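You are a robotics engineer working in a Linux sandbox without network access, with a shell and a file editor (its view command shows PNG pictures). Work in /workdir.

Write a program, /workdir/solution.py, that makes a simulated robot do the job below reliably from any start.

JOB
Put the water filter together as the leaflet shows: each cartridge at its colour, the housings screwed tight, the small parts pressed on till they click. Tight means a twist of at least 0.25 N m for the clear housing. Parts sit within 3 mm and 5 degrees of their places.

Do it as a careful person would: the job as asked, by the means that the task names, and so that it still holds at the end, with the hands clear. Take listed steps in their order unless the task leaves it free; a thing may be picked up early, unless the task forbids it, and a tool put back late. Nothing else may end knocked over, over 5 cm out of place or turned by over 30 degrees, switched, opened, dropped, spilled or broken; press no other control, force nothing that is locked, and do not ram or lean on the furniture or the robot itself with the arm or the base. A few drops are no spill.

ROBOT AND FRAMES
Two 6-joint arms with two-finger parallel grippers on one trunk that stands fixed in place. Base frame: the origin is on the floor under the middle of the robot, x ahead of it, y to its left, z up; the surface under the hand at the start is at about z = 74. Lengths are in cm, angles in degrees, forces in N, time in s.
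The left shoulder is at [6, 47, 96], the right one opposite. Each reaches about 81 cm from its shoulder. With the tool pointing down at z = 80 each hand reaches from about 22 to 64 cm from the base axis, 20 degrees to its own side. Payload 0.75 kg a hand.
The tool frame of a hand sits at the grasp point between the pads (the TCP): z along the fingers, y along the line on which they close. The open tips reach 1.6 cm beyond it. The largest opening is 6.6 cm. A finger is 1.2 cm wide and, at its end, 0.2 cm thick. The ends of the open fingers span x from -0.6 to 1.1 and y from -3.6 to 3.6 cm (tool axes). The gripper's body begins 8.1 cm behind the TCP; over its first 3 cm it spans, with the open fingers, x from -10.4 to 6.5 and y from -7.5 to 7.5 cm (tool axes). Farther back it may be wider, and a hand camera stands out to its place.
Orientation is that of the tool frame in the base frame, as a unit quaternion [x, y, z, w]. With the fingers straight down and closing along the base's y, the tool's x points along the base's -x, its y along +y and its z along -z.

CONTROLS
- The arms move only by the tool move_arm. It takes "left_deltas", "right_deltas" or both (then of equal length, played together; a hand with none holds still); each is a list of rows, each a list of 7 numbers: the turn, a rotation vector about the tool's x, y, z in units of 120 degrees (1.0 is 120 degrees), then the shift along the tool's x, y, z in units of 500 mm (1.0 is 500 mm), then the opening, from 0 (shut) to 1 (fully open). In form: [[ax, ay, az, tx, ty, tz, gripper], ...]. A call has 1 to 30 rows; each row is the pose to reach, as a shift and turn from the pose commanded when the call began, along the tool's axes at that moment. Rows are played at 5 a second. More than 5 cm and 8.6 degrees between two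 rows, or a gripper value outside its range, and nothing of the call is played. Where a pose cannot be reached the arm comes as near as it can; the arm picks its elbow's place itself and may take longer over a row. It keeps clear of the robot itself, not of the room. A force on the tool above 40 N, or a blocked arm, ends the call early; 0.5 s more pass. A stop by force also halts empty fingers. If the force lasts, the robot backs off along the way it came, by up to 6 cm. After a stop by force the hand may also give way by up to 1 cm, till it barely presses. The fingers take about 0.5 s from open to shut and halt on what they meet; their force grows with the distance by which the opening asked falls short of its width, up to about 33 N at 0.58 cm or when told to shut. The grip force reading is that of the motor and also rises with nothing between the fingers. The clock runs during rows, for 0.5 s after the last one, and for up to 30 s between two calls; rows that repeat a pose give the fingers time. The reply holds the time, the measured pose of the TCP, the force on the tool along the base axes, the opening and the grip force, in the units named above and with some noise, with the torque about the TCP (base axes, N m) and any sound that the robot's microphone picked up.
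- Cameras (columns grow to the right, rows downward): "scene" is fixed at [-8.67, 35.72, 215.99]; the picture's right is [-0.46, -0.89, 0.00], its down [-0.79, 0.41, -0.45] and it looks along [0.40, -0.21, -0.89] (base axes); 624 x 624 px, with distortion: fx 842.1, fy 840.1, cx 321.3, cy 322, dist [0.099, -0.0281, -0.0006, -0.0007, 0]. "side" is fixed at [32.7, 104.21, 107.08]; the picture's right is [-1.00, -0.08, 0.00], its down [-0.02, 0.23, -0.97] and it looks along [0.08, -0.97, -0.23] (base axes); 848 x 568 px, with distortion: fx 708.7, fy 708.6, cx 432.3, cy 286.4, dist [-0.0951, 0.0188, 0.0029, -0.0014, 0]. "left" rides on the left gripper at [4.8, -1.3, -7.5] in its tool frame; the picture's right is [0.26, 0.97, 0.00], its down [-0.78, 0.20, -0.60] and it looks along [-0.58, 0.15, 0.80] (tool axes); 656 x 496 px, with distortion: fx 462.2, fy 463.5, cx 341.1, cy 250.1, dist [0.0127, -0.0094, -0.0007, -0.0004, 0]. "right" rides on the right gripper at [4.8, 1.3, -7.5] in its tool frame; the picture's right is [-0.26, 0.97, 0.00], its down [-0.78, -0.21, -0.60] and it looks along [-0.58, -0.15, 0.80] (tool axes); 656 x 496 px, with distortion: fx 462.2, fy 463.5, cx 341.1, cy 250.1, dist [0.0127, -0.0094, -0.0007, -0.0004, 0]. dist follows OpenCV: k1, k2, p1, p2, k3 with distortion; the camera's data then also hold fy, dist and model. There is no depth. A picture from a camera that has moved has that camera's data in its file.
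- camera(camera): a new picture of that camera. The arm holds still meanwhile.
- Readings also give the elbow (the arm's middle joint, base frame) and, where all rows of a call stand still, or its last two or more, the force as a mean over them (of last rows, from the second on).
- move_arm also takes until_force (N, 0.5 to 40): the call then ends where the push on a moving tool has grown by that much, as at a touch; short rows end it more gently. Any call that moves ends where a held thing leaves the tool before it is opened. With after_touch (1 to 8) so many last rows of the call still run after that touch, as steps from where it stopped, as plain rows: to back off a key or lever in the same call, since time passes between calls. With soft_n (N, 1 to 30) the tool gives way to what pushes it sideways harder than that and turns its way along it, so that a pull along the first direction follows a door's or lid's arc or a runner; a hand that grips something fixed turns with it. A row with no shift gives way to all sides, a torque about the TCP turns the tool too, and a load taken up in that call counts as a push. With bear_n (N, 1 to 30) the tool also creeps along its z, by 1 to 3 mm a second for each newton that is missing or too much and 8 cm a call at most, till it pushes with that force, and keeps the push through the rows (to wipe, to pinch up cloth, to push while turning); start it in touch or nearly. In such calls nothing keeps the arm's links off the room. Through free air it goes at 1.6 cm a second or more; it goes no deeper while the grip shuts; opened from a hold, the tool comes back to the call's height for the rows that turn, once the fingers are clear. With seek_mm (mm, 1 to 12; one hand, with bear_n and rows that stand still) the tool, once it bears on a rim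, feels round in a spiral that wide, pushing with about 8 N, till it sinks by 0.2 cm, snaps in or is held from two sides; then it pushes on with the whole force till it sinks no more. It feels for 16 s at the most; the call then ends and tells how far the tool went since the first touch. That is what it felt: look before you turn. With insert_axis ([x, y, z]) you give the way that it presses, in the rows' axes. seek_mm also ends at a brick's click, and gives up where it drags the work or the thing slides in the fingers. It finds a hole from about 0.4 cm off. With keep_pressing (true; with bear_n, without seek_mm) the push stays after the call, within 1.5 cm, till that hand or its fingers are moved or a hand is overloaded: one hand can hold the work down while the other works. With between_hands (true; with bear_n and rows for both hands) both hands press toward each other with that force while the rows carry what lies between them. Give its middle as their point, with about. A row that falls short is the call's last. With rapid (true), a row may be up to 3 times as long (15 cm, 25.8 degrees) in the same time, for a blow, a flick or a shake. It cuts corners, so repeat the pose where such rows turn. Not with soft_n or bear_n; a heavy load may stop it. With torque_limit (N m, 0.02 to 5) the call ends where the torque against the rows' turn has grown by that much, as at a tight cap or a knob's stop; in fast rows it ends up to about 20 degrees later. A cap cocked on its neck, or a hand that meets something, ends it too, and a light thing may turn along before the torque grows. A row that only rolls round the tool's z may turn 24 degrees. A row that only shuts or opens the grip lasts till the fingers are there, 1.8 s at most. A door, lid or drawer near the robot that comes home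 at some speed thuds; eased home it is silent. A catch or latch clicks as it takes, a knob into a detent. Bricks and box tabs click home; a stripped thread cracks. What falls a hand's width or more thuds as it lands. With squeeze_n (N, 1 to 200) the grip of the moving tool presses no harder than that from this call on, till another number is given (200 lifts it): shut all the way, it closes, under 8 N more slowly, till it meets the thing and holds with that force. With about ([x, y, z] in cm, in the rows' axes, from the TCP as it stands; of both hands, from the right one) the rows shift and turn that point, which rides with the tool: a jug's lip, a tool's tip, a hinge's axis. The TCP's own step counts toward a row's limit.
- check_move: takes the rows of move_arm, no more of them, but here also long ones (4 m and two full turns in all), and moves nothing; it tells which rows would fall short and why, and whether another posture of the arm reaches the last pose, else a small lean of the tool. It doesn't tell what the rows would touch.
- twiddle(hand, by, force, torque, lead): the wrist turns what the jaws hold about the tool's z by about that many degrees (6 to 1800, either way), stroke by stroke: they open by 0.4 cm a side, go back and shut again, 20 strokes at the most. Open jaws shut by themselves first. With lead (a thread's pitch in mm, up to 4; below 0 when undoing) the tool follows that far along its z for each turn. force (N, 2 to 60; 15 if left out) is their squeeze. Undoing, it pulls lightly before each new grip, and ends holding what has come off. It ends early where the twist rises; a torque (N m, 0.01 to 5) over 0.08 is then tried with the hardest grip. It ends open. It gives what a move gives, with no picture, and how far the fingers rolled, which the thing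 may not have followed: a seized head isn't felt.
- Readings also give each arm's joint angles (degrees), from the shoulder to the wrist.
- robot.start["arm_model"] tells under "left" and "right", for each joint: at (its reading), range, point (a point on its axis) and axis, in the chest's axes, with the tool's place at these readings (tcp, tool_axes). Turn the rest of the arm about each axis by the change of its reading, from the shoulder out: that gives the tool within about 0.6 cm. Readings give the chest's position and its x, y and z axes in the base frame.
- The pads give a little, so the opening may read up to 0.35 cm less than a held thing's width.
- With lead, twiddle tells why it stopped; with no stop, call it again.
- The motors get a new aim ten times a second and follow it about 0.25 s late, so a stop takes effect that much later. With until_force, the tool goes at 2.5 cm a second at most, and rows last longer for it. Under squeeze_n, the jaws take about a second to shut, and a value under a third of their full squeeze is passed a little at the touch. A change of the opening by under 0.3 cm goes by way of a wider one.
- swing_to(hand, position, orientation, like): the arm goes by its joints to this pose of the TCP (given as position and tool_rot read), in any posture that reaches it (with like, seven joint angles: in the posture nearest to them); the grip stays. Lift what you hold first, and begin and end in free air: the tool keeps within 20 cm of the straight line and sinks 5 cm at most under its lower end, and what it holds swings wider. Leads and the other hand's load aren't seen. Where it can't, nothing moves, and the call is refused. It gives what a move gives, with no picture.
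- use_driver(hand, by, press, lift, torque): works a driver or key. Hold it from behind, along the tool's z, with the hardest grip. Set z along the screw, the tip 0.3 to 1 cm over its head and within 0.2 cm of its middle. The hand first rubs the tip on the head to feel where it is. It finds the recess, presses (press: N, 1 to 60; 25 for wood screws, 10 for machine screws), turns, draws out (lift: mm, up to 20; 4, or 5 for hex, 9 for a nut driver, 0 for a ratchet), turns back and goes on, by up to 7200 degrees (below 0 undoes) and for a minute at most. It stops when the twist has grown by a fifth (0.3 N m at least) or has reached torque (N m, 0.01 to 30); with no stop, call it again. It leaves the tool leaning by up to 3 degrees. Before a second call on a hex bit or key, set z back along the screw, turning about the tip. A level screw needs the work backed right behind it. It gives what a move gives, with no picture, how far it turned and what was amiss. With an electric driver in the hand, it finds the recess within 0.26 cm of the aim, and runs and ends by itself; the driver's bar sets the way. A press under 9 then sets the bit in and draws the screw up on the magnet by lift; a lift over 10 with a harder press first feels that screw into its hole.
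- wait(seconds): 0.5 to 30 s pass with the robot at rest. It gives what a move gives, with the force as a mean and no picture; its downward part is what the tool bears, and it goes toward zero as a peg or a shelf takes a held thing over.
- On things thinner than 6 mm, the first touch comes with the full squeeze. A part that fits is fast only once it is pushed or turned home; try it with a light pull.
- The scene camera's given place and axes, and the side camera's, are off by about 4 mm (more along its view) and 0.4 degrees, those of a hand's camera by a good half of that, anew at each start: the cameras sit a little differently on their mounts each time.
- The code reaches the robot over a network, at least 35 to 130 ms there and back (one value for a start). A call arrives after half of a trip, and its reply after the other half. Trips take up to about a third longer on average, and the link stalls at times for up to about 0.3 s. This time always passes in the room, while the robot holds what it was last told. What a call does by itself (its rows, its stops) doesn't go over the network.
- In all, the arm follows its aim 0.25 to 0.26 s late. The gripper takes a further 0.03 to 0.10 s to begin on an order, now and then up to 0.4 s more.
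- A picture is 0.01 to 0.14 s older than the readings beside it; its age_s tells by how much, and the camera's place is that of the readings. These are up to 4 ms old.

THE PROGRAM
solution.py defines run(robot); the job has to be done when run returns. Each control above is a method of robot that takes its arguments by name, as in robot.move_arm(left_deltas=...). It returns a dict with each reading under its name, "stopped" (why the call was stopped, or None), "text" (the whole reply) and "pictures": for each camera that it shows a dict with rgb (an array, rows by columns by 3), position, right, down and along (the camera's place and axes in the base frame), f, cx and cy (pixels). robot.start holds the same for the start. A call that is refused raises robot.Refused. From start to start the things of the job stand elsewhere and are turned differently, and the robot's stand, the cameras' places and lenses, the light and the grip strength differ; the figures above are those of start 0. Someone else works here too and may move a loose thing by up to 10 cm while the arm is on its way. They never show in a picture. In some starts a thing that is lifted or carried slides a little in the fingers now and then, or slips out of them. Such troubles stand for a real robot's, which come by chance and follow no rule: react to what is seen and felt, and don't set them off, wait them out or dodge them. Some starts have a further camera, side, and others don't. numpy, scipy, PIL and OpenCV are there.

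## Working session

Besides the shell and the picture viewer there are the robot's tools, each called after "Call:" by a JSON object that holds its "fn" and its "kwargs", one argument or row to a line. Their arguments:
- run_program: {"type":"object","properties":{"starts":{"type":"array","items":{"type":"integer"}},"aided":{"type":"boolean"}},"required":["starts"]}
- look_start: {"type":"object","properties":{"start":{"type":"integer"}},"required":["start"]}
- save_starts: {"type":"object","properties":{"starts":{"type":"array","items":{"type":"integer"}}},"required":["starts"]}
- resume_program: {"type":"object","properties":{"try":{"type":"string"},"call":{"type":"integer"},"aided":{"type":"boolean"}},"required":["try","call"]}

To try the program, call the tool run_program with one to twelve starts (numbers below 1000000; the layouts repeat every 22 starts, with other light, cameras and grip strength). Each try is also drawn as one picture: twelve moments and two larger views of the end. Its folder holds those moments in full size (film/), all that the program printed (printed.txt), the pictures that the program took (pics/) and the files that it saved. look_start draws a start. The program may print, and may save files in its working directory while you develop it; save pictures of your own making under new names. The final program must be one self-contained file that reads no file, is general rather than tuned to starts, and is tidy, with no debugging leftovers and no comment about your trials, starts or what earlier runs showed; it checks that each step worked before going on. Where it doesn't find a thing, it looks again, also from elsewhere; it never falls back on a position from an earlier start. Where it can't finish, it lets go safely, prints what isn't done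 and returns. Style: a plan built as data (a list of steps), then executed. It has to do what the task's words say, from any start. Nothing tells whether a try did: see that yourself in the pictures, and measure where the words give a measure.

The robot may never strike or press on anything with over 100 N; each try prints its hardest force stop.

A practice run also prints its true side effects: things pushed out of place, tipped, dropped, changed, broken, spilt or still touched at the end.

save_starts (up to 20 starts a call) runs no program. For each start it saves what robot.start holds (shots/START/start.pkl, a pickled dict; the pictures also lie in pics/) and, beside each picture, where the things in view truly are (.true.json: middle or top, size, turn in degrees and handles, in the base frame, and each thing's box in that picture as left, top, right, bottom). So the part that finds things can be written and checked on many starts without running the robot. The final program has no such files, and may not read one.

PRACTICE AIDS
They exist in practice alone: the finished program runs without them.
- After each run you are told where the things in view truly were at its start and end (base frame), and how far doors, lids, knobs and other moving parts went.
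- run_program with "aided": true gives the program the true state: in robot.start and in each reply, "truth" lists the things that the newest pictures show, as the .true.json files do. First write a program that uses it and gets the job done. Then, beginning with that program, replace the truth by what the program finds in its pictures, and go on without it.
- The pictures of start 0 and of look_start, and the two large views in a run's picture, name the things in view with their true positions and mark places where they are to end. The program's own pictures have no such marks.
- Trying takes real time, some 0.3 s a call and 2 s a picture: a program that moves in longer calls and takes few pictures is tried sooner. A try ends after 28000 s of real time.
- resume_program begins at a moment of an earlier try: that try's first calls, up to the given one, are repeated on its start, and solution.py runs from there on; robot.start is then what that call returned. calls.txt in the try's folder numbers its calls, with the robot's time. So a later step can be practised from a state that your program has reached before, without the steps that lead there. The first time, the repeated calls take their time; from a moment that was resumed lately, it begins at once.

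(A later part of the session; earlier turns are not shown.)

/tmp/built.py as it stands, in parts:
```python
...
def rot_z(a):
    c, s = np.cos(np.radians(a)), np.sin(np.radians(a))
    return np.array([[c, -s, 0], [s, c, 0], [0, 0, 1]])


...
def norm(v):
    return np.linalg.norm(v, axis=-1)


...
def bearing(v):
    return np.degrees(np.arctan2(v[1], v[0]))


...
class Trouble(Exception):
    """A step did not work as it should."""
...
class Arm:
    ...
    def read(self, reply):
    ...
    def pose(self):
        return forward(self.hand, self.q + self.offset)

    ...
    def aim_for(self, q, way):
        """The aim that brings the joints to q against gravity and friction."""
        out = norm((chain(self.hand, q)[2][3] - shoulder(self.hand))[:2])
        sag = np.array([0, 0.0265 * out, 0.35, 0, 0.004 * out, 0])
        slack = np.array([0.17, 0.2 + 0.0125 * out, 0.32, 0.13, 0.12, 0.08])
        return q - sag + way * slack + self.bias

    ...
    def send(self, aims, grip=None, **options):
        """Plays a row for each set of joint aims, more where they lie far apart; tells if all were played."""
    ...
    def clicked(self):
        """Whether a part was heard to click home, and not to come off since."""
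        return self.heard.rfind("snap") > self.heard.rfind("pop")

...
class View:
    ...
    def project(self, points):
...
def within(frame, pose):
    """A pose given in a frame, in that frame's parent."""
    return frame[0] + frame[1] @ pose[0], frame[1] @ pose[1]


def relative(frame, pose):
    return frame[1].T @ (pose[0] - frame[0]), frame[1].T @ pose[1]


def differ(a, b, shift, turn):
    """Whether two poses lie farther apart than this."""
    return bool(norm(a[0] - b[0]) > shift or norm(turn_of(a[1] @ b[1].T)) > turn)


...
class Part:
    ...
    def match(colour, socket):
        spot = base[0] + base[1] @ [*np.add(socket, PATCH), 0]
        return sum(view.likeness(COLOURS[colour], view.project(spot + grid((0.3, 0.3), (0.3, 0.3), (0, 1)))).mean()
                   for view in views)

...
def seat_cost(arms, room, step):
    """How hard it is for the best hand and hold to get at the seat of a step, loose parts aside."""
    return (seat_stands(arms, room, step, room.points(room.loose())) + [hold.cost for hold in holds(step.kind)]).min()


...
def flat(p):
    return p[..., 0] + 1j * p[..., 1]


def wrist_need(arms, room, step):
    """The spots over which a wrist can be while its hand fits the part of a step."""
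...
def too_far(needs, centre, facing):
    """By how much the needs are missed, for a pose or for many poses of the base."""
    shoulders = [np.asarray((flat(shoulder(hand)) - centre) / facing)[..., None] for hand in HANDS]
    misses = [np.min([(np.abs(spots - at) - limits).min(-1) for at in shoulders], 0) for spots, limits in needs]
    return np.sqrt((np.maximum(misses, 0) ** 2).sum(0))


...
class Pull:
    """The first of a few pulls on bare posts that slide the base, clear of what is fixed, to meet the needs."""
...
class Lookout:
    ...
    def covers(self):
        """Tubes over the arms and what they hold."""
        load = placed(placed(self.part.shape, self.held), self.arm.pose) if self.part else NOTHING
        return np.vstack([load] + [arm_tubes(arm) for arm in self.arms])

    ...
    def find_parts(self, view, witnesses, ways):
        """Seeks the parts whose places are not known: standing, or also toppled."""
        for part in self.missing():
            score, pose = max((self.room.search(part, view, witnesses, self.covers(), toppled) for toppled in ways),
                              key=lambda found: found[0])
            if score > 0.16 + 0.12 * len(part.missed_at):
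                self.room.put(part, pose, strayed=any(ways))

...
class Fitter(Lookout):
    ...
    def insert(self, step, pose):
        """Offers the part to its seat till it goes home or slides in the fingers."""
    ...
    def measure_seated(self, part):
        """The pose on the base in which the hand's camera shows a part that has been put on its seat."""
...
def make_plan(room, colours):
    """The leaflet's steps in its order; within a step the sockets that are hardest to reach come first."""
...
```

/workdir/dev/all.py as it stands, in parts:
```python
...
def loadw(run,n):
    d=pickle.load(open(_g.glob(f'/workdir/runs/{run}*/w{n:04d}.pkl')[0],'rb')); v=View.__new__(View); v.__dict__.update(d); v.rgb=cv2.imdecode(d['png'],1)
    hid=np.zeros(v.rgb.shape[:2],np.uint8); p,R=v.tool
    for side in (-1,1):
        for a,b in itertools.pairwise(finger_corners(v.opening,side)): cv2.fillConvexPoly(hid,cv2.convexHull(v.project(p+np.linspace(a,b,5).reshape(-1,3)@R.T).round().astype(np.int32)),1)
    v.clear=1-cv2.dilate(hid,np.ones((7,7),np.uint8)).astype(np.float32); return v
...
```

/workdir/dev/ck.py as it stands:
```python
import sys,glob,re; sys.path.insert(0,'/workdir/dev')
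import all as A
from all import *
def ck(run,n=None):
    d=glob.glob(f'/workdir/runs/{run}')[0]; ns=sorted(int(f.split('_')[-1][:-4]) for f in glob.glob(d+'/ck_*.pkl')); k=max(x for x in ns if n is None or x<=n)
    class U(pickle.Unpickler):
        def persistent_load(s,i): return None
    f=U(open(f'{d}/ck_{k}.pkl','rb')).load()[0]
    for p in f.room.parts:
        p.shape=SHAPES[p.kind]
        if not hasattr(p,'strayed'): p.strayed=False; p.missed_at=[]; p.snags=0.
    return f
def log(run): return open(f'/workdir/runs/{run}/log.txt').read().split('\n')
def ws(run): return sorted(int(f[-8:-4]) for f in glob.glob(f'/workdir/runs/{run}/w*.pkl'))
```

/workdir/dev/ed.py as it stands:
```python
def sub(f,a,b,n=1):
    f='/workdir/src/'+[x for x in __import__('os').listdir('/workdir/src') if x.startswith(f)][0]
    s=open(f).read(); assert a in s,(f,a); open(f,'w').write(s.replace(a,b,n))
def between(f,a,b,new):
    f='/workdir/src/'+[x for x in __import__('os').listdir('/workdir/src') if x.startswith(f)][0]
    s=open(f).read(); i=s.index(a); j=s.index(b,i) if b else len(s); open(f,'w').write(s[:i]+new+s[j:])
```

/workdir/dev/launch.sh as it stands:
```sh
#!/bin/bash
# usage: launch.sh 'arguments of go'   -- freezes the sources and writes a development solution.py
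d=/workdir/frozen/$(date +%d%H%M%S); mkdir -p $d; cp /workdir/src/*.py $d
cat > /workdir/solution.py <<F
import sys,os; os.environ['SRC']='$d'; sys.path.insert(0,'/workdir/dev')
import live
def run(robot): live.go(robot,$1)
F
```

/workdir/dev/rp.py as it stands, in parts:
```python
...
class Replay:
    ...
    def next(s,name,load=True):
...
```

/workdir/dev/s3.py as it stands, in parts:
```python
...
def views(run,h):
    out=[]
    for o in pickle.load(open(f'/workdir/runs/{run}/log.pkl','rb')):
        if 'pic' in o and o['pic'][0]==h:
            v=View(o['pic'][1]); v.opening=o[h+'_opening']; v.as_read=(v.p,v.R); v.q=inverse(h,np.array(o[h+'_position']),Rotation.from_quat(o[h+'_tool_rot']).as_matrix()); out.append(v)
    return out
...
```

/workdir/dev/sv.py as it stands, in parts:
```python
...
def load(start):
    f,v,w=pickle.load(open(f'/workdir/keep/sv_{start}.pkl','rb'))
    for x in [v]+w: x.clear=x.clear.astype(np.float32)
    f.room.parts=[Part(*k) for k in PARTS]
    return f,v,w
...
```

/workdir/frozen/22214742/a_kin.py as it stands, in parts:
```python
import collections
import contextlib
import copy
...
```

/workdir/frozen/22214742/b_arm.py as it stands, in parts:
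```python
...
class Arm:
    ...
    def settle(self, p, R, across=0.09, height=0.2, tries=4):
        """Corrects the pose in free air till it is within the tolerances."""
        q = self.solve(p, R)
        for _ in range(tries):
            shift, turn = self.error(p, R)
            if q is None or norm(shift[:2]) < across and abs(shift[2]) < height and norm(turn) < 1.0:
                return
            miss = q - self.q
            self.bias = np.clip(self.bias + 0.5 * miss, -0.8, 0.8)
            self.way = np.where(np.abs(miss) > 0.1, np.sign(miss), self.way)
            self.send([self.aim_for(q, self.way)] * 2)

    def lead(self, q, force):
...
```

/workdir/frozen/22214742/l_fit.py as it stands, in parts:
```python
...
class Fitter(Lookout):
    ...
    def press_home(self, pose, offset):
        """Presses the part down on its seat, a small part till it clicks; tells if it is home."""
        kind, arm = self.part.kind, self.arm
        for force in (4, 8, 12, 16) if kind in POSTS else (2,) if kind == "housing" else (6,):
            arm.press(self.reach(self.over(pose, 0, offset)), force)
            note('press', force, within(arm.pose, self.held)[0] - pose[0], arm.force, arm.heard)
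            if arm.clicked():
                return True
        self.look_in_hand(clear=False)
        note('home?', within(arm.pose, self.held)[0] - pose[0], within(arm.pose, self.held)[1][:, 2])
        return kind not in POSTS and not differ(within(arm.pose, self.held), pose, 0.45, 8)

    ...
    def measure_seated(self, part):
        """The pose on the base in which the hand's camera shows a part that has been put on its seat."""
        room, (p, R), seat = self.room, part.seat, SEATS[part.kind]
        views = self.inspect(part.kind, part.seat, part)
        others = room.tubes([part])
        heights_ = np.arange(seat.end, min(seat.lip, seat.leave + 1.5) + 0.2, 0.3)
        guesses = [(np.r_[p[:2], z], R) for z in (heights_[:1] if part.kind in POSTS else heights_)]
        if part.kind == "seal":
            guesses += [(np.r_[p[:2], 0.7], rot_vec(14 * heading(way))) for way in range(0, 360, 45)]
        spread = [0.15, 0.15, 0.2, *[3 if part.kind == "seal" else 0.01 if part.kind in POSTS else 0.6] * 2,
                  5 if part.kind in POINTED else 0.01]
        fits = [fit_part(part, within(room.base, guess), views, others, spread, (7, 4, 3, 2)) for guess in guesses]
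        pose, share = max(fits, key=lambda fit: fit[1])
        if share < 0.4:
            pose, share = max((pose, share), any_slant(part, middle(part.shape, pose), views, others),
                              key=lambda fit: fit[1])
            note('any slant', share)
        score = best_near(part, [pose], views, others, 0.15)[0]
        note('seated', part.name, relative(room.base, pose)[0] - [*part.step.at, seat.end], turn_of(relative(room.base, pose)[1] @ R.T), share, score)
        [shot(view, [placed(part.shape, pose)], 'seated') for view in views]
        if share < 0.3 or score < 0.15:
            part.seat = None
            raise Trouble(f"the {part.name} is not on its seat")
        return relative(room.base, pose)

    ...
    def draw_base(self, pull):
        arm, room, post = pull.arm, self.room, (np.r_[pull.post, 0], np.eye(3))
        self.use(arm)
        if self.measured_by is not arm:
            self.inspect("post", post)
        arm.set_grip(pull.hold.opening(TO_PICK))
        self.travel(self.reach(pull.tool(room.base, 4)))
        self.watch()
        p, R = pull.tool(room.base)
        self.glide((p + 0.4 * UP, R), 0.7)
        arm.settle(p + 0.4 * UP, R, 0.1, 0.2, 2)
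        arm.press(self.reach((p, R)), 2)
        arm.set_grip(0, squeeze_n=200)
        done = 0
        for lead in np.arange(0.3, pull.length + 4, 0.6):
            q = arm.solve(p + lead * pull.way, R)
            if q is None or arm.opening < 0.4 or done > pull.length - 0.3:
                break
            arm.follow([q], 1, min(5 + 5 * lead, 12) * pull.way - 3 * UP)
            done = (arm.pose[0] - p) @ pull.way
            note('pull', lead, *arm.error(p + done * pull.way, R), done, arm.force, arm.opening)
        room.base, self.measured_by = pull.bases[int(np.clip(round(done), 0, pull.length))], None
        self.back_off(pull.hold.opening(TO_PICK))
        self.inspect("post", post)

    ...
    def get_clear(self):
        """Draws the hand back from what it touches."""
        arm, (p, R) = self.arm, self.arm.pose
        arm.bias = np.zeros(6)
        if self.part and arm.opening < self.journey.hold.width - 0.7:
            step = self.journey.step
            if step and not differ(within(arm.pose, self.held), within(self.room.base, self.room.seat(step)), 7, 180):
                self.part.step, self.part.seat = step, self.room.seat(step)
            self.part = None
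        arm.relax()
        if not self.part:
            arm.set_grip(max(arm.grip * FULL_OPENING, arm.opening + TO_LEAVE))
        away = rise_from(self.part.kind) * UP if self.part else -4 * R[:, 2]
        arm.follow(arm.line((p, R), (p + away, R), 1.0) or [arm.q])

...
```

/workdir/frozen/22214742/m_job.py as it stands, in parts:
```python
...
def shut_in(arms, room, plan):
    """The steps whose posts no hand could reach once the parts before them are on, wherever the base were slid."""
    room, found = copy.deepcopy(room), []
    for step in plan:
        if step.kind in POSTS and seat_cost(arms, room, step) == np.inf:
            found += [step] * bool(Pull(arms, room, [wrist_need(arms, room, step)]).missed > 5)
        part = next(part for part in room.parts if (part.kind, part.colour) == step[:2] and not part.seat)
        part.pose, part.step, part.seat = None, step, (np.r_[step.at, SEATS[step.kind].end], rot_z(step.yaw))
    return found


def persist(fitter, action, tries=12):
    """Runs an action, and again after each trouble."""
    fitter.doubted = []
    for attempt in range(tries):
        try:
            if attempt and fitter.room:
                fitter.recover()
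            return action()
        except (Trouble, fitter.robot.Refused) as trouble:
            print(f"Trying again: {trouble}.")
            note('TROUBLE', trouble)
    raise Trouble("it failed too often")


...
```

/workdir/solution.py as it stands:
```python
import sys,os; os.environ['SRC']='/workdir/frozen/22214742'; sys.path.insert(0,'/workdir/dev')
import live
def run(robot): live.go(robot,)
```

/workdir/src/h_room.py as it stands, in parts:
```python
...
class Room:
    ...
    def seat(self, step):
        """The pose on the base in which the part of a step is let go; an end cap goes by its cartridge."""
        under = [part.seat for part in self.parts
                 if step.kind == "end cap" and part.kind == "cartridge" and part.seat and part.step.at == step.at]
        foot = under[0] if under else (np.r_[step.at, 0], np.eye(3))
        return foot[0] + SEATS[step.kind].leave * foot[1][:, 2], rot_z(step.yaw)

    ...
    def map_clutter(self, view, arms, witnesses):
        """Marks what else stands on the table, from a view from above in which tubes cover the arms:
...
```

```bash
cd /workdir && cat > /tmp/p1.py <<'E'
from ck import *
rows=[]
for run in sorted(glob.glob('runs/03[023]_start*')):
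    L=log(run[5:]); seq=[]
    for l in L:
        m=re.match(r'\s*(\d+) press (\d+) \[(.*?)\] \[(.*?)\] ?(.*)',l)
        if m and m[2] in('4','8','12','16'):
            d=np.array(m[3].split(),float); 
            if m[2]=='4': seq=[]
            seq.append(round(float(norm(d[:2])),2))
            if 'snap' in m[5] or m[2]=='16': rows.append((max(seq[:-1],default=0),seq,'snap' in m[5],run[5:],m[1]))
print(len(rows),collections.Counter(len(r[1]) for r in rows))
for r in sorted(rows,reverse=True)[:14]: print(r)
E
dev/py /tmp/p1.py
cat > /tmp/m3.py <<'E'
import sys; sys.path.insert(0,'/tmp')
from m1 import *
from sv import load
for s in map(int,sys.argv[1:]):
    f,v,w=load(s); f.find_parts(v,w,[False]); f.room.map_clutter(v,f.covers(),w); room=f.room; b0=room.base
    print('==',s,s%22,'bare',round(float(too_far(ALL_SEATS,flat(room.base[0]),flat(room.base[1][:,0]))),1))
    for step in make_plan(room,('orange','black','white')):
        if step.kind in POSTS:
            o=''
            for k in range(20):
                c=seat_cost(f.arms,room,step)
                if c<10: break
                p=Pull(f.arms,room,[wrist_need(f.arms,room,step)]); o+=f' [{p.missed:.1f} {p.arm.hand[0]} {p.post[0]:.0f} t{p.hold.tilt} {p.length}]'
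                if not p.length: break
                room.base=p.bases[-1]
            print(step.kind,round(c,1),o,(room.base[0]-b0[0])[:2],round(bearing(room.base[1][:,0])),flush=True)
        part=next(p for p in room.parts if (p.kind,p.colour)==step[:2] and not p.seat)
        part.pose,part.step,part.seat=None,step,(np.r_[step.at,SEATS[step.kind].end],rot_z(step.yaw))
E
dev/py /tmp/m3.py 46 68 90 134 69 > /tmp/o1.txt 2>&1 & dev/py /tmp/m3.py 91 135 71 93 137 > /tmp/o2.txt 2>&1; wait; cat /tmp/o1.txt /tmp/o2.txt
```

```text
118 Counter({1: 71, 2: 38, 3: 8, 4: 1})
(0.95, [0.29, 0.62, 0.95, 1.22], False, '033_start135', '999')
(0.2, [0.2, 0.23], True, '032_start117', '1056')
(0.17, [0.17, 0.21], True, '030_start106', '997')
(0.16, [0.16, 0.22], True, '032_start110', '995')
(0.16, [0.16, 0.16], True, '032_start111', '1045')
(0.13, [0.13, 0.2], True, '032_start127', '821')
(0.13, [0.13, 0.18], True, '032_start117', '998')
(0.13, [0.13, 0.13, 0.11], True, '032_start123', '1021')
(0.13, [0.13, 0.13], True, '033_start136', '931')
(0.13, [0.1, 0.13, 0.16], True, '032_start127', '883')
(0.12, [0.12, 0.15], True, '032_start111', '1112')
(0.11, [0.11, 0.17], True, '033_start143', '1048')
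(0.11, [0.04, 0.11, 0.11], True, '033_start135', '1074')
(0.1, [0.1, 0.15], True, '033_start143', '1003')
== 46 2 bare 0.0
elbow 5.3  [0. 0.] 92
drain cap 5.5  [0.0 l 14 t34 3] [0.0 l 14 t10 6] [-2.05  6.65] 106
knob 0.1  [-2.05  6.65] 106
spout 0.6  [-2.05  6.65] 106
== 68 2 bare 0.0
elbow 5.3  [0. 0.] 92
drain cap 5.5  [0.0 l 14 t26 1] [0.0 l 14 t34 6] [0.0 l 14 t26 4] [-1.69  7.28] 106
knob 0.1  [-1.69  7.28] 106
spout 0.6  [-1.69  7.28] 106
== 90 2 bare 0.0
elbow 5.3  [0. 0.] 92
drain cap 5.5  [0.0 l 14 t34 3] [0.0 l 14 t10 6] [-2.05  6.65] 106
knob 0.1  [-2.05  6.65] 106
spout 0.6  [-2.05  6.65] 106
== 134 2 bare 0.0
elbow 5.4  [0. 0.] 92
drain cap 5.5  [0.0 l 14 t26 1] [0.0 l 14 t34 6] [0.0 l 14 t26 4] [-1.69  7.27] 106
knob 0.1  [-1.69  7.27] 106
spout 0.6  [-1.69  7.27] 106
== 69 3 bare 0.0
elbow 4.2  [0. 0.] 89
drain cap 5.9  [0.0 l 14 t26 6] [-3.17  2.76] 100
knob 0.1  [-3.17  2.76] 100
spout 0.6  [-3.17  2.76] 100
== 91 3 bare 0.0
elbow 4.3  [0. 0.] 89
drain cap 6.1  [0.0 l 14 t26 6] [-3.16  2.75] 100
knob 0.1  [-3.16  2.75] 100
spout 0.6  [-3.16  2.75] 100
== 135 3 bare 0.0
elbow 4.2  [0. 0.] 89
drain cap 6.0  [0.0 l 14 t26 6] [-3.17  2.76] 100
knob 0.1  [-3.17  2.76] 100
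spout 0.6  [-3.17  2.76] 100
== 71 5 bare 1.3
elbow 3.2  [0.0 r -15 t61 3] [-1.36  0.47] 85
drain cap 5.4  [0.0 l 14 t26 4] [0.0 l 14 t26 4] [-5.46  4.02] 99
knob 0.1  [-5.46  4.02] 99
spout 0.6  [-5.46  4.02] 99
== 93 5 bare 1.2
elbow 3.1  [0.0 r -15 t61 3] [-1.35  0.46] 85
drain cap 5.4  [0.0 l 14 t26 4] [0.0 l 14 t26 4] [-5.45  4.02] 99
knob 0.1  [-5.45  4.02] 99
spout 0.6  [-5.45  4.02] 99
== 137 5 bare 1.4
elbow 3.3  [0.0 r -15 t61 3] [-1.36  0.47] 85
drain cap 5.4  [0.0 l 14 t26 5] [0.0 l 14 t26 3] [-5.46  4.03] 99
knob 0.1  [-5.46  4.03] 99
spout 0.6  [-5.46  4.03] 99
```

```bash
cd /workdir && ls runs/033_start137/film; python - <<'E'
import cv2
a=cv2.imread('runs/033_start137/film.png'); print(a.shape)
b=cv2.resize(a[620:900,120:520],None,fx=3,fy=3,interpolation=cv2.INTER_CUBIC); cv2.imwrite('pics/s.png',b)
E
```

```text
00_0s.png
01_164s.png
02_308s.png
03_554s.png
04_798s.png
05_1151s.png
06_1259s.png
07_1526s.png
08_1642s.png
09_1790s.png
10_1887s.png
11_1969s.png
(1000, 1280, 3)
```

View /workdir/pics/s.png

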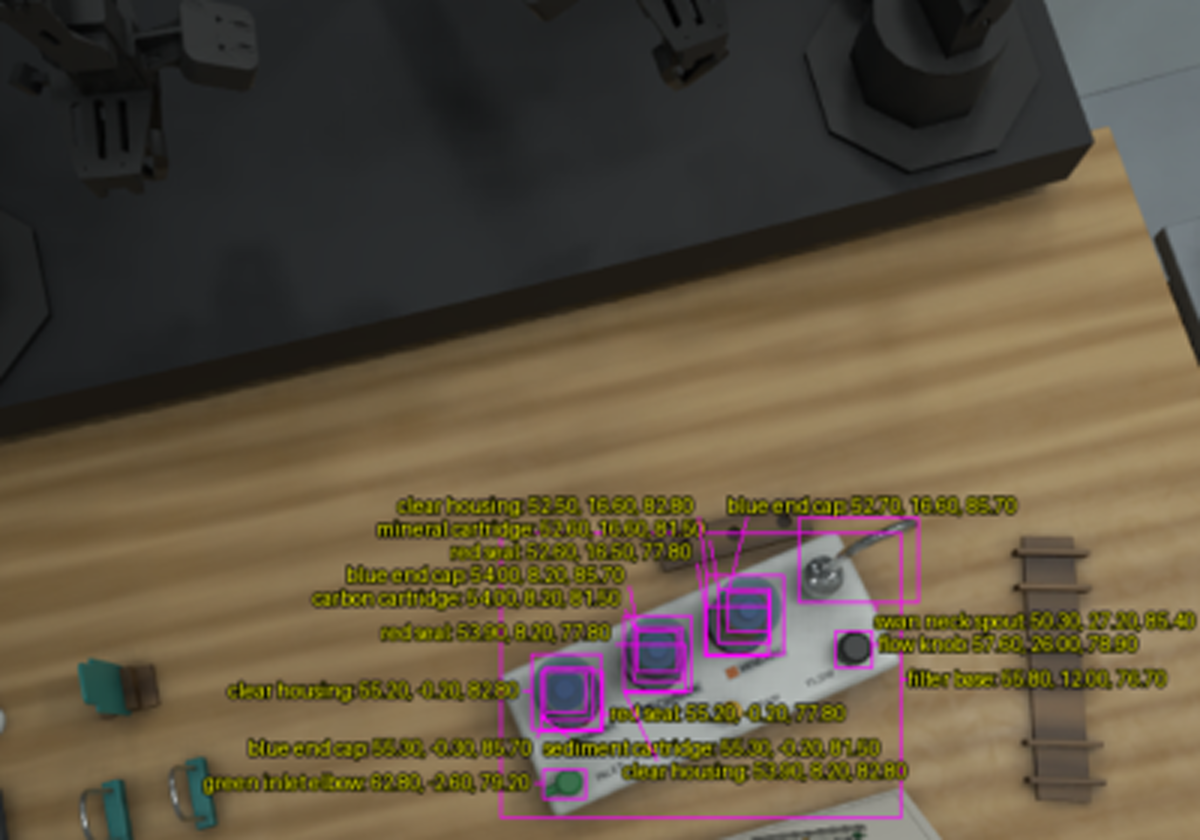

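View /workdir/start0/pics/000_scene.png

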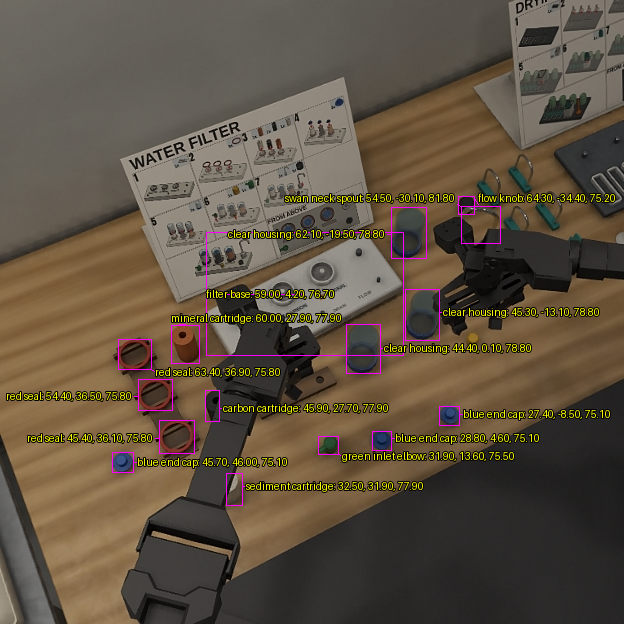

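```bash
cd /workdir && cat > dev/ends.py <<'E'
# usage: ends.py RUN  -- the last film frame of each try, cropped round the white base
import sys,glob,cv2,numpy as np
ims=[]
for d in sorted(glob.glob(f'/workdir/runs/{sys.argv[1]}_start*')):
    a=cv2.imread(sorted(glob.glob(d+'/film/*.png'))[-1]); f=a.astype(float)+8
    blue=((f[...,0]/f[...,2]>1.35)&(f[...,0]/f[...,1]>1.12)&(f[...,0]>50)).astype(np.float32)
    y,x=np.unravel_index(cv2.GaussianBlur(blue,(0,0),25).argmax(),blue.shape)
    c=cv2.resize(cv2.getRectSubPix(a,(270,220),(float(x),float(y))),(405,330),interpolation=cv2.INTER_CUBIC)
    c=np.clip((c/np.percentile(c,99))**.8*245,0,255).astype(np.uint8); cv2.putText(c,d.split('start')[1],(5,20),0,.7,(0,0,255),2); ims.append(c)
while len(ims)%4: ims.append(ims[0]*0)
cv2.imwrite('/workdir/pics/s.png',np.vstack([np.hstack(ims[i:i+4]) for i in range(0,len(ims),4)]))
E
python dev/ends.py 033
```

```text
(no output)
```

View /workdir/pics/s.png

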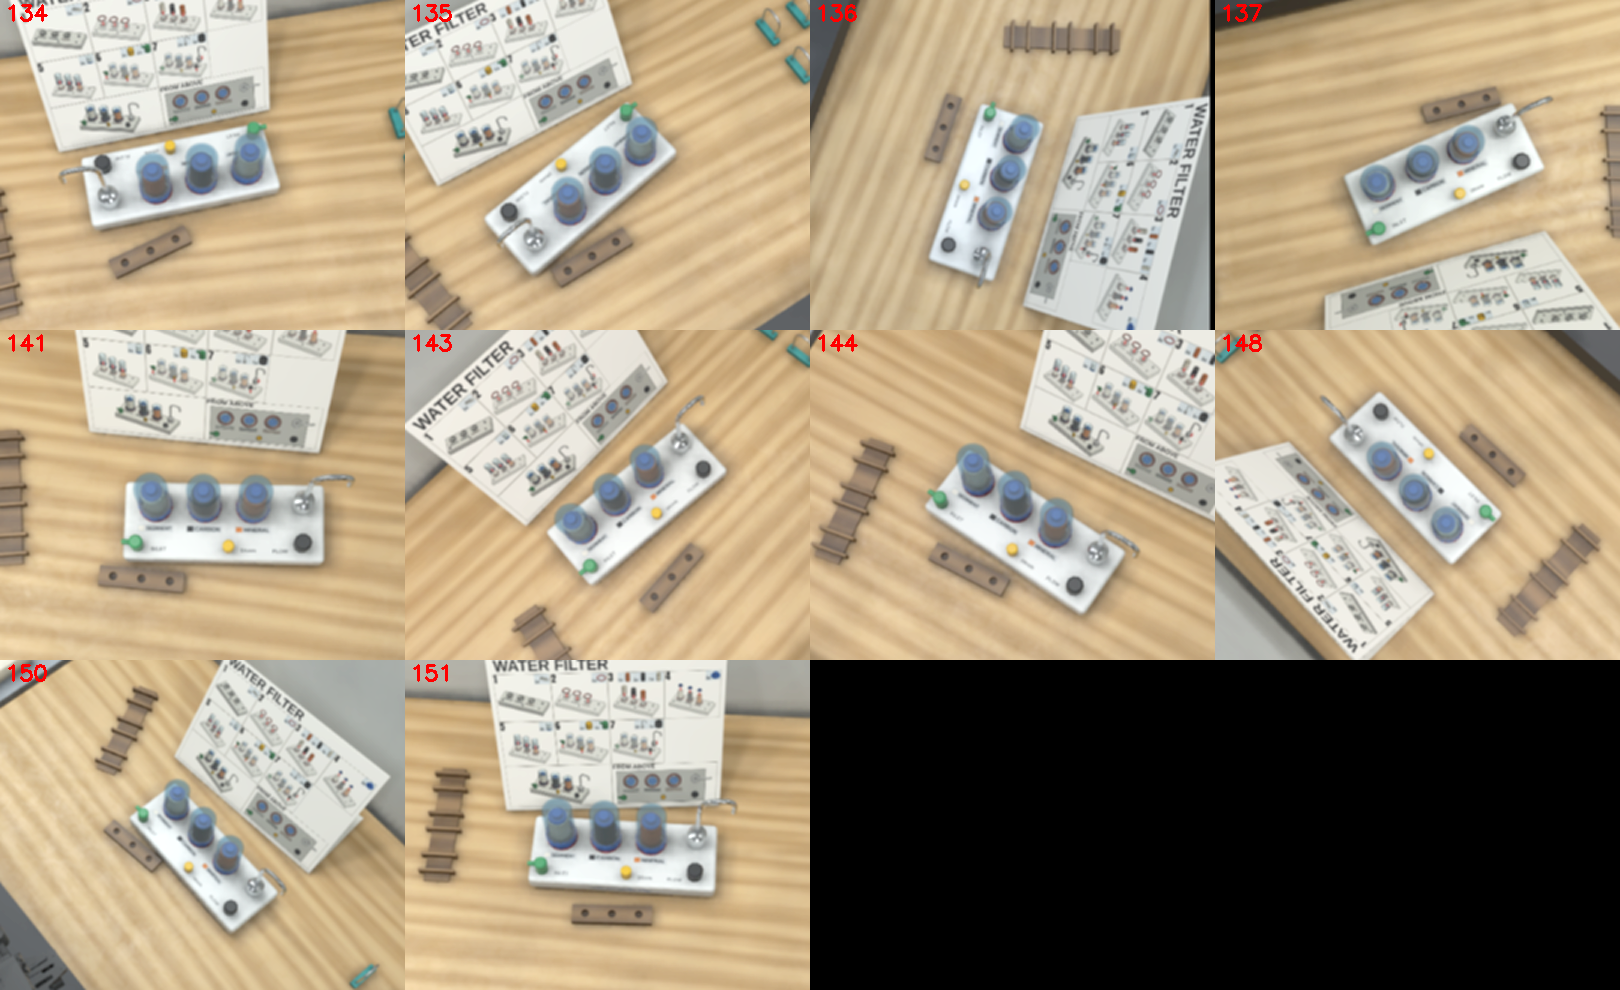

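```bash
cd /workdir && cat > /tmp/e4.py <<'E'
import sys; sys.path.insert(0,'dev')
from ed import *
sub('l','''            if arm.clicked():
                return True
''','''            if arm.clicked():
                return True
            if norm((within(arm.pose, self.held)[0] - pose[0] - offset)[:2]) > 0.45:
                break
''')
sub('b','''            self.send([self.aim_for(q, self.way)] * 2)
''','''            if not self.send([self.aim_for(q, self.way)] * 2):
                raise Trouble("the arm was stopped")
''')
sub('l','if q is None or arm.opening < 0.4 or done','if q is None or arm.stopped or arm.opening < 0.4 or done')
sub('m','.missed > 5)','.missed > 3)')
E
python /tmp/e4.py; cat > /tmp/p2.py <<'E'
from ck import *
for run in sorted(glob.glob('runs/03[23]_start*')):
    L=[l for l in log(run[5:]) if 'stroke' in l or 'checkpoint' in l or 'seated clear' in l]; o=[]; last=[]; h=None
    for l in L:
        if 'stroke' in l: w=l.split(); last.append((w[2],int(w[3]),np.array(re.findall(r'\[(.*?)\]',l)[-1].split(),float)[2]))
        elif 'seated' in l: h=re.findall(r'\[(.*?)\]',l)[0].split()[2]
        elif last: o.append(f"{sum(x[1] for x in last):5d} {' '.join(f'{x[0][0]}{x[1]}/{x[2]:.2f}' for x in last[-2:])} h{h}"); last=[]
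    print(run[9:],' | '.join(o))
E
dev/py /tmp/p2.py
```

```text
start110  1068 F24/-0.52 F0/-0.49 h-0.01 |  1089 F54/-0.27 F2/-0.41 h-0.03 |  1088 F35/-0.54 F3/-0.67 h-0.05
start111  1093 F23/-0.13 F5/-0.49 h-0.02 |  1051 F27/-0.76 F4/-0.80 h-0.03 |  1083 F76/-0.33 F2/-0.42 h-0.01
start116  1091 F18/-0.44 F1/-0.30 h-0.02 |  1078 F40/-0.57 F1/-0.53 h-0.01 |  1083 F16/-0.53 F0/-0.20 h0.04
start117  1076 F54/-0.26 F1/-0.41 h-0.06 |  1081 F61/-0.58 F0/-0.58 h-0.03 |  1079 F4/-0.54 F-1/-0.31 h-0.04
start118  1077 F28/-0.24 F3/-0.53 h-0.06 |  1086 F54/-0.20 F4/-0.56 h0.05 |  1083 F11/-0.42 F0/-0.49 h0.07
start120  1079 F42/-0.57 F1/-0.74 h0.00 |  1082 F51/-0.34 F0/-0.60 h-0.01 |  1084 F7/-0.61 F1/-0.31 h0.05
start123  1089 F22/-0.25 F3/-0.43 h-0.01 |  1070 F59/-0.42 F1/-0.59 h-0.07 |  1085 F55/-0.27 F2/-0.56 h-0.06
start124  1077 F4/-0.96 F2/-0.92 h0.04 |  1077 F16/-0.39 F0/-0.37 h-0.02 |  1078 F4/-0.32 F2/-0.22 h-0.08
start125  1068 F57/-0.53 F0/-0.46 h-0.01 |  1059 F22/-0.42 F1/-0.49 h-0.03 |  1080 F47/-0.64 F1/-0.55 h-0.05
start127  1076 F33/-0.37 F2/-0.79 h0.00 |  1083 F6/-0.27 F2/-0.56 h-0.02 |  1079 F39/-0.47 F0/-0.56 h-0.07
start134  1079 F46/-0.39 F0/-0.42 h0.03 |  1057 F40/-0.38 F1/-0.37 h0.01 |  1094 F11/-0.21 F2/-0.47 h-0.04
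start135  1082 F19/-0.42 F0/-0.36 h-0.01 |  1078 F50/-0.38 F0/-0.75 h-0.05 |  1084 F11/-0.38 F2/-0.56 h-0.08
start136  1071 F60/-0.07 F1/-0.29 h0.05 |  1084 F79/-0.36 F1/-0.41 h0.03 |  1092 F8/-0.13 F5/-0.36 h0.07
start137  1075 F58/-0.57 F1/-0.52 h-0.01 |  1071 F63/-0.22 F0/-0.38 h0.01 |  1075 F85/-0.25 F0/-0.37 h-0.01
start141  1077 F15/-0.60 F1/-0.70 h0.00 |  1067 F33/-0.41 F0/-0.44 h-0.01 |  1076 F46/-0.86 F3/-0.57 h-0.03
start143  1078 F59/-0.47 F1/-0.47 h0.01 |  1085 F45/-0.21 F5/-0.57 h0.00 |  1082 F6/-0.63 F1/-0.51 h0.00
start144  1060 F19/-0.79 F0/-0.57 h0.03 |  1083 F40/-0.51 F1/-0.17 h0.04 |  1087 F12/-0.61 F0/-0.37 h-0.00
start148  1089 F9/-0.53 F10/-0.30 h-0.03 |  1070 F11/-0.45 F11/-0.21 h-0.02 |  1072 F17/-0.34 F1/-0.20 h-0.08
start150  1079 F4/-0.35 F5/-0.51 h-0.03 |  1075 F70/-0.69 F0/-0.67 h-0.03 |  1084 F4/-0.56 F5/-0.40 h-0.03
start151  1084 F17/-0.82 F0/-0.44 h-0.03 |  1074 F2/-0.78 F0/-0.68 h0.00 |  1089 F11/-0.58 F3/-0.73 h0.05
```

```bash
cd /workdir && cat > /tmp/e5.py <<'E'
import sys; sys.path.insert(0,'dev')
from ed import *
sub('l','''            step = self.journey.step
            if step and not differ(within(arm.pose, self.held), within(self.room.base, self.room.seat(step)), 7, 180):
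''','''            step, above = self.journey.step, relative(self.room.base, within(arm.pose, self.held))[0]
            if step and norm(above[:2] - step.at) < 6:
''')
sub('m','except (Trouble, fitter.robot.Refused) as trouble:','except (Trouble, fitter.robot.Refused, ValueError) as trouble:')
sub('a','import collections\n','''"""Puts the water filter together as its leaflet shows.

The arms first calibrate their joints and cameras and find the base and all parts. The plan is a list of steps, one
for each seat. For each step a part is measured from close by, taken, measured again in the fingers, carried (by
way of the table where it must change hands or holds), put on and checked. After any trouble the robot looks again.
"""
import collections
''')
E
python /tmp/e5.py; cat src/d_calib.py; cat > /tmp/t11.py <<'E'
from ck import *
N=[]; A.note=lambda *a:N.append(a)
for run in sorted(glob.glob('runs/033_start*')):
    run=run[5:]; L=log(run); W=ws(run)
    l=[l for l in L if 'seated blue' in l][-1]; n=int(l[:4]); views=[loadw(run,k) for k in [k for k in W if k<=n][-2:]]
    f=ck(run,n); cap=min([p for p in f.room.parts if p.kind=='end cap'],key=lambda p:norm(views[0].project(within(f.room.base,p.seat)[0])-[330,250]))
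    part=[p for p in f.room.parts if p.kind=='housing'][0]; part.step=Step('housing','clear',cap.step.at,0); part.seat=f.room.seat(part.step); part.pose=None
    f.inspect=lambda *a:views; N.clear()
    try: r=f.measure_seated(part)[0]
    except Trouble as t: r=t
    print(run,r,N[-1][2:],flush=True)
E
dev/py /tmp/t11.py
```

```text
# ---------------------------------------------------------------- hand cameras and calibration

# Cuts through a finger in the tool frame: z, from x, to x, and its inner and outer face beyond half the opening.
FINGER = np.array([[1.64, -0.19, 0.79, 0.0, 0.27], [-2.0, -1.44, 1.56, 0.34, 1.73],
                   [-3.6, -2.0, 2.1, 0.45, 2.4], [-4.8, -2.4, 2.8, 0.45, 2.9], [-8.1, -2.4, 2.8, 0.45, 3.0]])


def finger_corners(opening, side):
    """Corners of one finger in the tool frame, indexed by cut, edge (-x, +x) and face (inner, outer)."""
    return np.array([[[(x, side * (opening / 2 + y), cut[0]) for y in cut[3:]] for x in cut[1:3]] for cut in FINGER])


def moved_by(pose, x):
    """A pose shifted by x[:3] and turned by x[3:], both along its parent's axes."""
    return pose[0] + x[:3], rot_vec(x[3:6]) @ pose[1]


class HandCamera:
    """The camera on one gripper: where it is said to sit in the tool frame, and where it truly does."""

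    def __init__(self, arm):
        self.arm = arm
        self.said = self.mount = self.white = None

    def snap(self):
        view = View(self.arm.robot.camera(camera=self.arm.hand)["pictures"][self.arm.hand])
        view.opening, view.q, view.as_read = self.arm.opening, self.arm.q, (view.p, view.R)
        return view

    def look(self):
        view = self.snap()
        self.read_joints(view)
        self.place(view)
        return view

    def read_joints(self, view):
        """The joint readings at the moment of the picture."""
        R = view.as_read[1] @ self.said[1].T
        q = inverse(self.arm.hand, view.as_read[0] - R @ self.said[0], R)
        if np.abs(q - view.q).max() < 3:
            view.q = q

    def place(self, view):
        """Gives the view its true pose and masks the fingers."""
        p, R = view.tool = forward(self.arm.hand, view.q + self.arm.offset)
        view.p, view.R, view.white = p + R @ self.mount[0], R @ self.mount[1], self.white
        hidden = np.zeros(view.clear.shape, np.uint8)
        for side in (-1, 1):
            for front, back in itertools.pairwise(finger_corners(view.opening, side)):
                pixels = view.project(p + np.linspace(front, back, 5).reshape(-1, 3) @ R.T)
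                cv2.fillConvexPoly(hidden, cv2.convexHull(pixels.round().astype(np.int32)), 1)
        view.clear = 1 - cv2.dilate(hidden, np.ones((7, 7), np.uint8)).astype(np.float32)

    def find_fingers(self, views):
        """Finds the mount from the outline of the open fingers, which stands still while the room changes."""
        tools = [forward(self.arm.hand, view.q) for view in views]
        self.said = (np.mean([R.T @ (v.as_read[0] - p) for v, (p, R) in zip(views, tools)], 0),
                     Rotation.from_matrix([R.T @ v.as_read[1] for v, (_, R) in zip(views, tools)]).mean().as_matrix())
        view = copy.copy(views[0])
        self.white = view.white
        image = (np.mean([v.rgb for v in views], 0) / view.white).astype(np.float32)
        points, tangents = [], []
        for side in (-1, 1):
            c = finger_corners(view.opening, side)
            for a, b, low, high in ((c[0, 0, 0], c[0, 1, 0], 0.2, 0.8), (c[0, 0, 0], c[1, 0, 0], 0.06, 0.9),
                                    (c[0, 1, 1], c[1, 1, 1], 0.08, 0.7)):
                points += [a + (b - a) * t for t in np.linspace(low, high, 12)]
                tangents += [b - a] * 12
        points, tangents, x = np.array(points), np.array(tangents), np.zeros(6)

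        def pixels_at(x):
            view.p, view.R = moved_by(self.said, x)
            return view.project(points)

        for reach in (30, 16, 8, 4, 2):
            pixels_at(x)
            pixels, across = view.normals(points, tangents)
            found, weights = view.edges(pixels, across, reach, cv2.GaussianBlur(image, (0, 0), 1) * 0.5, False)
            x, information = refine(lambda x: ((pixels_at(x) - pixels) * across).sum(1) - found, weights * 0.5,
                                    x, np.zeros(6), np.repeat([0.2, 0.25], 3), reach / 2)
        self.mount = moved_by(self.said, x)
        return information


def track_features(views):
    """Spots seen in several views: for each sighting its view, its spot and its ray's slopes."""
    sift, slopes, looks = cv2.SIFT_create(1200, contrastThreshold=0.02), [], []
    for view in views:
        grey = cv2.cvtColor(view.rgb, cv2.COLOR_RGB2GRAY)
        grey = np.clip(grey * (230 / np.percentile(grey, 98)), 0, 255).astype(np.uint8)
        spots, look = sift.detectAndCompute(grey, cv2.erode(view.clear, np.ones((15, 15))).astype(np.uint8))
        slopes.append(view.slopes([s.pt for s in spots]) if spots else np.zeros((0, 2)))
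        looks.append(np.sqrt(look / look.sum(1, keepdims=True)) if spots else np.zeros((0, 128)))
    first = np.r_[0, np.cumsum([len(s) for s in slopes])]
    links = []
    for i, j in itertools.combinations([k for k, s in enumerate(slopes) if len(s) > 20], 2):
        gap = 2 - 2 * looks[i] @ looks[j].T
        nearest = np.partition(gap, 1, axis=1)
        a = np.flatnonzero(nearest[:, 0] < 0.55 * nearest[:, 1])
        b = gap[a].argmin(1)
        if len(a) >= 20:
            agree = cv2.findEssentialMat(slopes[i][a], slopes[j][b], np.eye(3), cv2.RANSAC, 0.999, 0.002)[1]
            links += list(np.c_[first[i] + a, first[j] + b][agree.ravel() > 0])
    graph = coo_matrix((np.ones(len(links)), np.array(links).T), shape=(first[-1],) * 2)
    spot = connected_components(graph, directed=False)[1]
    seen_by = np.repeat(np.arange(len(views)), np.diff(first))
    count = np.bincount(spot)
    keep = ((count >= 3) & (count == np.bincount(np.unique(np.c_[spot, seen_by], axis=0)[:, 0])))[spot]
    return seen_by[keep], np.unique(spot[keep], return_inverse=True)[1], np.vstack(slopes)[keep]


def sum_by(index, values):
    total = np.zeros((index.max() + 1, *values.shape[1:]))
    np.add.at(total, index, values)
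    return total


def calibrate(cameras, tours):
    """Finds the joints' zero errors and the cameras' mounts with which all views agree.
    Gives the spots that were seen, in the room, and the remaining miss in pixels."""
    prior = block_diag(*[block_diag(np.diag(1 / np.array([1, 1, 1, 4, 4, 4]) ** 2.0), camera.find_fingers(tour))
                         for camera, tour in zip(cameras, tours)])
    for camera, tour in zip(cameras, tours):
        for view in tour:
            camera.read_joints(view)
            camera.place(view)
    views = [view for tour in tours for view in tour]
    seen_by, spot, slopes = track_features(views)

    def poses(x):
        found = []
        for camera, tour, y in zip(cameras, tours, x.reshape(-1, 12)):
            at, turned = moved_by(camera.mount, y[6:])
            found += [(p + R @ at, R @ turned) for p, R in (forward(camera.arm.hand, v.q + y[:6]) for v in tour)]
        return (np.array(part)[seen_by] for part in zip(*found))

    x = np.zeros(len(prior))
    p, R = poses(x)
    d = np.einsum("nij,nj->ni", R, np.c_[slopes, np.ones(len(slopes))])
    away = np.eye(3) - d[:, :, None] * d[:, None] / (d ** 2).sum(1)[:, None, None]
    points = np.linalg.solve(sum_by(spot, away) + 1e-4 * np.eye(3), sum_by(spot, away @ p[..., None]))[..., 0]
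    for round_ in range(12):
        p, R = poses(x)
        c = np.einsum("nji,nj->ni", R, points[spot] - p)
        depth = np.maximum(c[:, 2:], 5)
        r = (c[:, :2] / depth - slopes) * 460
        w = 0.3 * (c[:, 2] > 8) / np.sqrt(1 + (norm(r) / max(0.7, 30 * 0.5 ** round_)) ** 2)
        D = np.concatenate([np.eye(2) / depth[..., None], -(c[:, :2] / depth ** 2)[..., None]], 2)
        D *= 460 * w[:, None, None]
        Jp = D @ R.transpose(0, 2, 1)
        Jx = D @ np.stack([np.einsum("nji,nj->ni", R2, points[spot] - p2) - c
                           for p2, R2 in (poses(x + 1e-3 * e) for e in np.eye(len(x)))], -1) / 1e-3
        JpT, rw = Jp.transpose(0, 2, 1), (r * w[:, None])[..., None]
        own = np.linalg.inv(sum_by(spot, JpT @ Jp) + 1e-3 * np.eye(3))
        mixed, pull = sum_by(spot, JpT @ Jx), sum_by(spot, JpT @ rw)
        S = np.einsum("nab,nac->bc", Jx, Jx) - np.einsum("nab,nac->bc", mixed, own @ mixed) + prior
        g = np.einsum("nab,nac->b", Jx, rw) - np.einsum("nab,nac->b", mixed, own @ pull) + prior @ x
        step = -np.linalg.solve(S, g)
        x, points = x + step, points - (own @ (pull + (mixed @ step)[..., None]))[..., 0]
    for camera, tour, y in zip(cameras, tours, x.reshape(-1, 12)):
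        camera.arm.offset, camera.mount = y[:6], moved_by(camera.mount, y[6:])
        for view in tour:
            camera.place(view)
    return points, np.median(norm(r))
033_start134 the clear housing is not on its seat (array([ 0.07, -1.34, -2.23]), array([-26.16,  24.47,  86.69]), 0.25064364075660706, np.float64(0.16195035583409273))
033_start135 the clear housing is not on its seat (array([ 1.06, -0.23, -1.45]), array([-77.44,   1.88, 156.29]), 0.2277049720287323, np.float64(0.22569672052032408))
033_start136 [-12.49   3.    -1.74] (array([-0.49,  0.5 , -2.14]), array([  8.26,  14.79, -34.85]), 0.31085988879203796, np.float64(0.19896498786059996))
033_start137 the clear housing is not on its seat (array([-7.55,  0.45,  2.47]), array([-1.76, 92.37,  1.85]), 0.22376149892807007, np.float64(0.17502838560056963))
033_start141 the clear housing is not on its seat (array([-7.77,  0.99, -0.36]), array([ 9.5 , 77.87, -8.47]), 0.18401269614696503, np.float64(0.19727009608134632))
033_start143 the clear housing is not on its seat (array([-0.75,  0.77, -0.51]), array([ 20.41,  46.09, -39.77]), 0.22015199065208435, np.float64(0.18699118476233845))
033_start144 the clear housing is not on its seat (array([-0.15,  2.81, -3.38]), array([ 24.8 ,  29.56, -77.3 ]), 0.2268611490726471, np.float64(0.2311725669690731))
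033_start148 the clear housing is not on its seat (array([ 0.05, -0.05, -0.16]), array([-0.46,  0.04, -0.  ]), 0.17640385031700134, np.float64(0.06511916803852985))
033_start150 the clear housing is not on its seat (array([-0.75,  0.39, -0.88]), array([ 10.56,  46.92, -21.99]), 0.23676812648773193, np.float64(0.177347704625282))
033_start151 the clear housing is not on its seat (array([ 0.15,  1.16, -2.49]), array([  5.39,  35.59, -25.38]), 0.27330607175827026, np.float64(0.24996717978318267))
```

```bash
cd /workdir && grep -h " seated " runs/03[23]_start*/log.txt | awk '{print $(NF-1), $NF, $3, $4}' | sort -n | head -12; grep -h " locate " runs/03[23]_start*/log.txt | awk '{print $(NF-2), $(NF-1), $NF, $3, $4}' | sort -n | head -24 | paste - -
```

```text
0.40 0.17 red seal
0.42 0.42 clear housing
0.44 0.33 red seal
0.46 0.54 clear housing
0.50 0.53 clear housing
0.50 0.53 clear housing
0.52 0.57 clear housing
0.52 0.61 clear housing
0.52 0.62 clear housing
0.54 0.44 clear housing
0.54 0.55 clear housing
0.54 0.64 black knob
0.23 0.42 1.00 yellow drain	0.27 0.00 1.00 black knob
0.27 0.00 1.00 blue end	0.28 0.49 1.00 blue end
0.28 0.53 0.56 green elbow	0.28 0.57 1.00 blue end
0.33 0.07 1.00 blue end	0.35 0.84 1.00 black cartridge
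0.38 0.78 1.00 black cartridge	0.42 0.75 0.83 white cartridge
0.44 0.60 1.00 yellow drain	0.44 0.76 1.00 red seal
0.45 0.19 1.00 blue end	0.45 0.80 1.00 red seal
0.46 0.44 0.49 chrome spout	0.46 0.65 1.00 green elbow
0.46 0.73 0.86 white cartridge	0.46 0.75 1.00 blue end
0.46 0.75 1.00 red seal	0.46 0.77 1.00 red seal
0.46 0.79 1.00 red seal	0.48 0.69 0.53 orange cartridge
0.48 0.70 0.74 black cartridge	0.49 0.43 1.00 black knob
```

```bash
cd /workdir && python - <<'E'
import sys; sys.path.insert(0,'dev')
from ed import *
sub('l','if share < 0.3 or score < 0.15:','if share < 0.34 or score < 0.15:')
E
dev/launch.sh "" && python dev/build.py && python -m pyflakes solution.py 2>/dev/null; python -c "
import ast;s=open('solution.py').read();ast.parse(s);import re;print(re.findall(r'.*(?:note\(|shot\(|open\(|pickle|truth).*',s))"; cp solution.py keep/clean_034.py; head -12 solution.py
```

```text
unused: set()
unused methods: []
2370 lines -> /workdir/solution.py
[]
"""Puts the water filter together as its leaflet shows.

The arms first calibrate their joints and cameras and find the base and all parts. The plan is a list of steps, one
for each seat. For each step a part is measured from close by, taken, measured again in the fingers, carried (by
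way of the table where it must change hands or holds), put on and checked. After any trouble the robot looks again.
"""
import collections
import contextlib
import copy
import functools
import itertools
```

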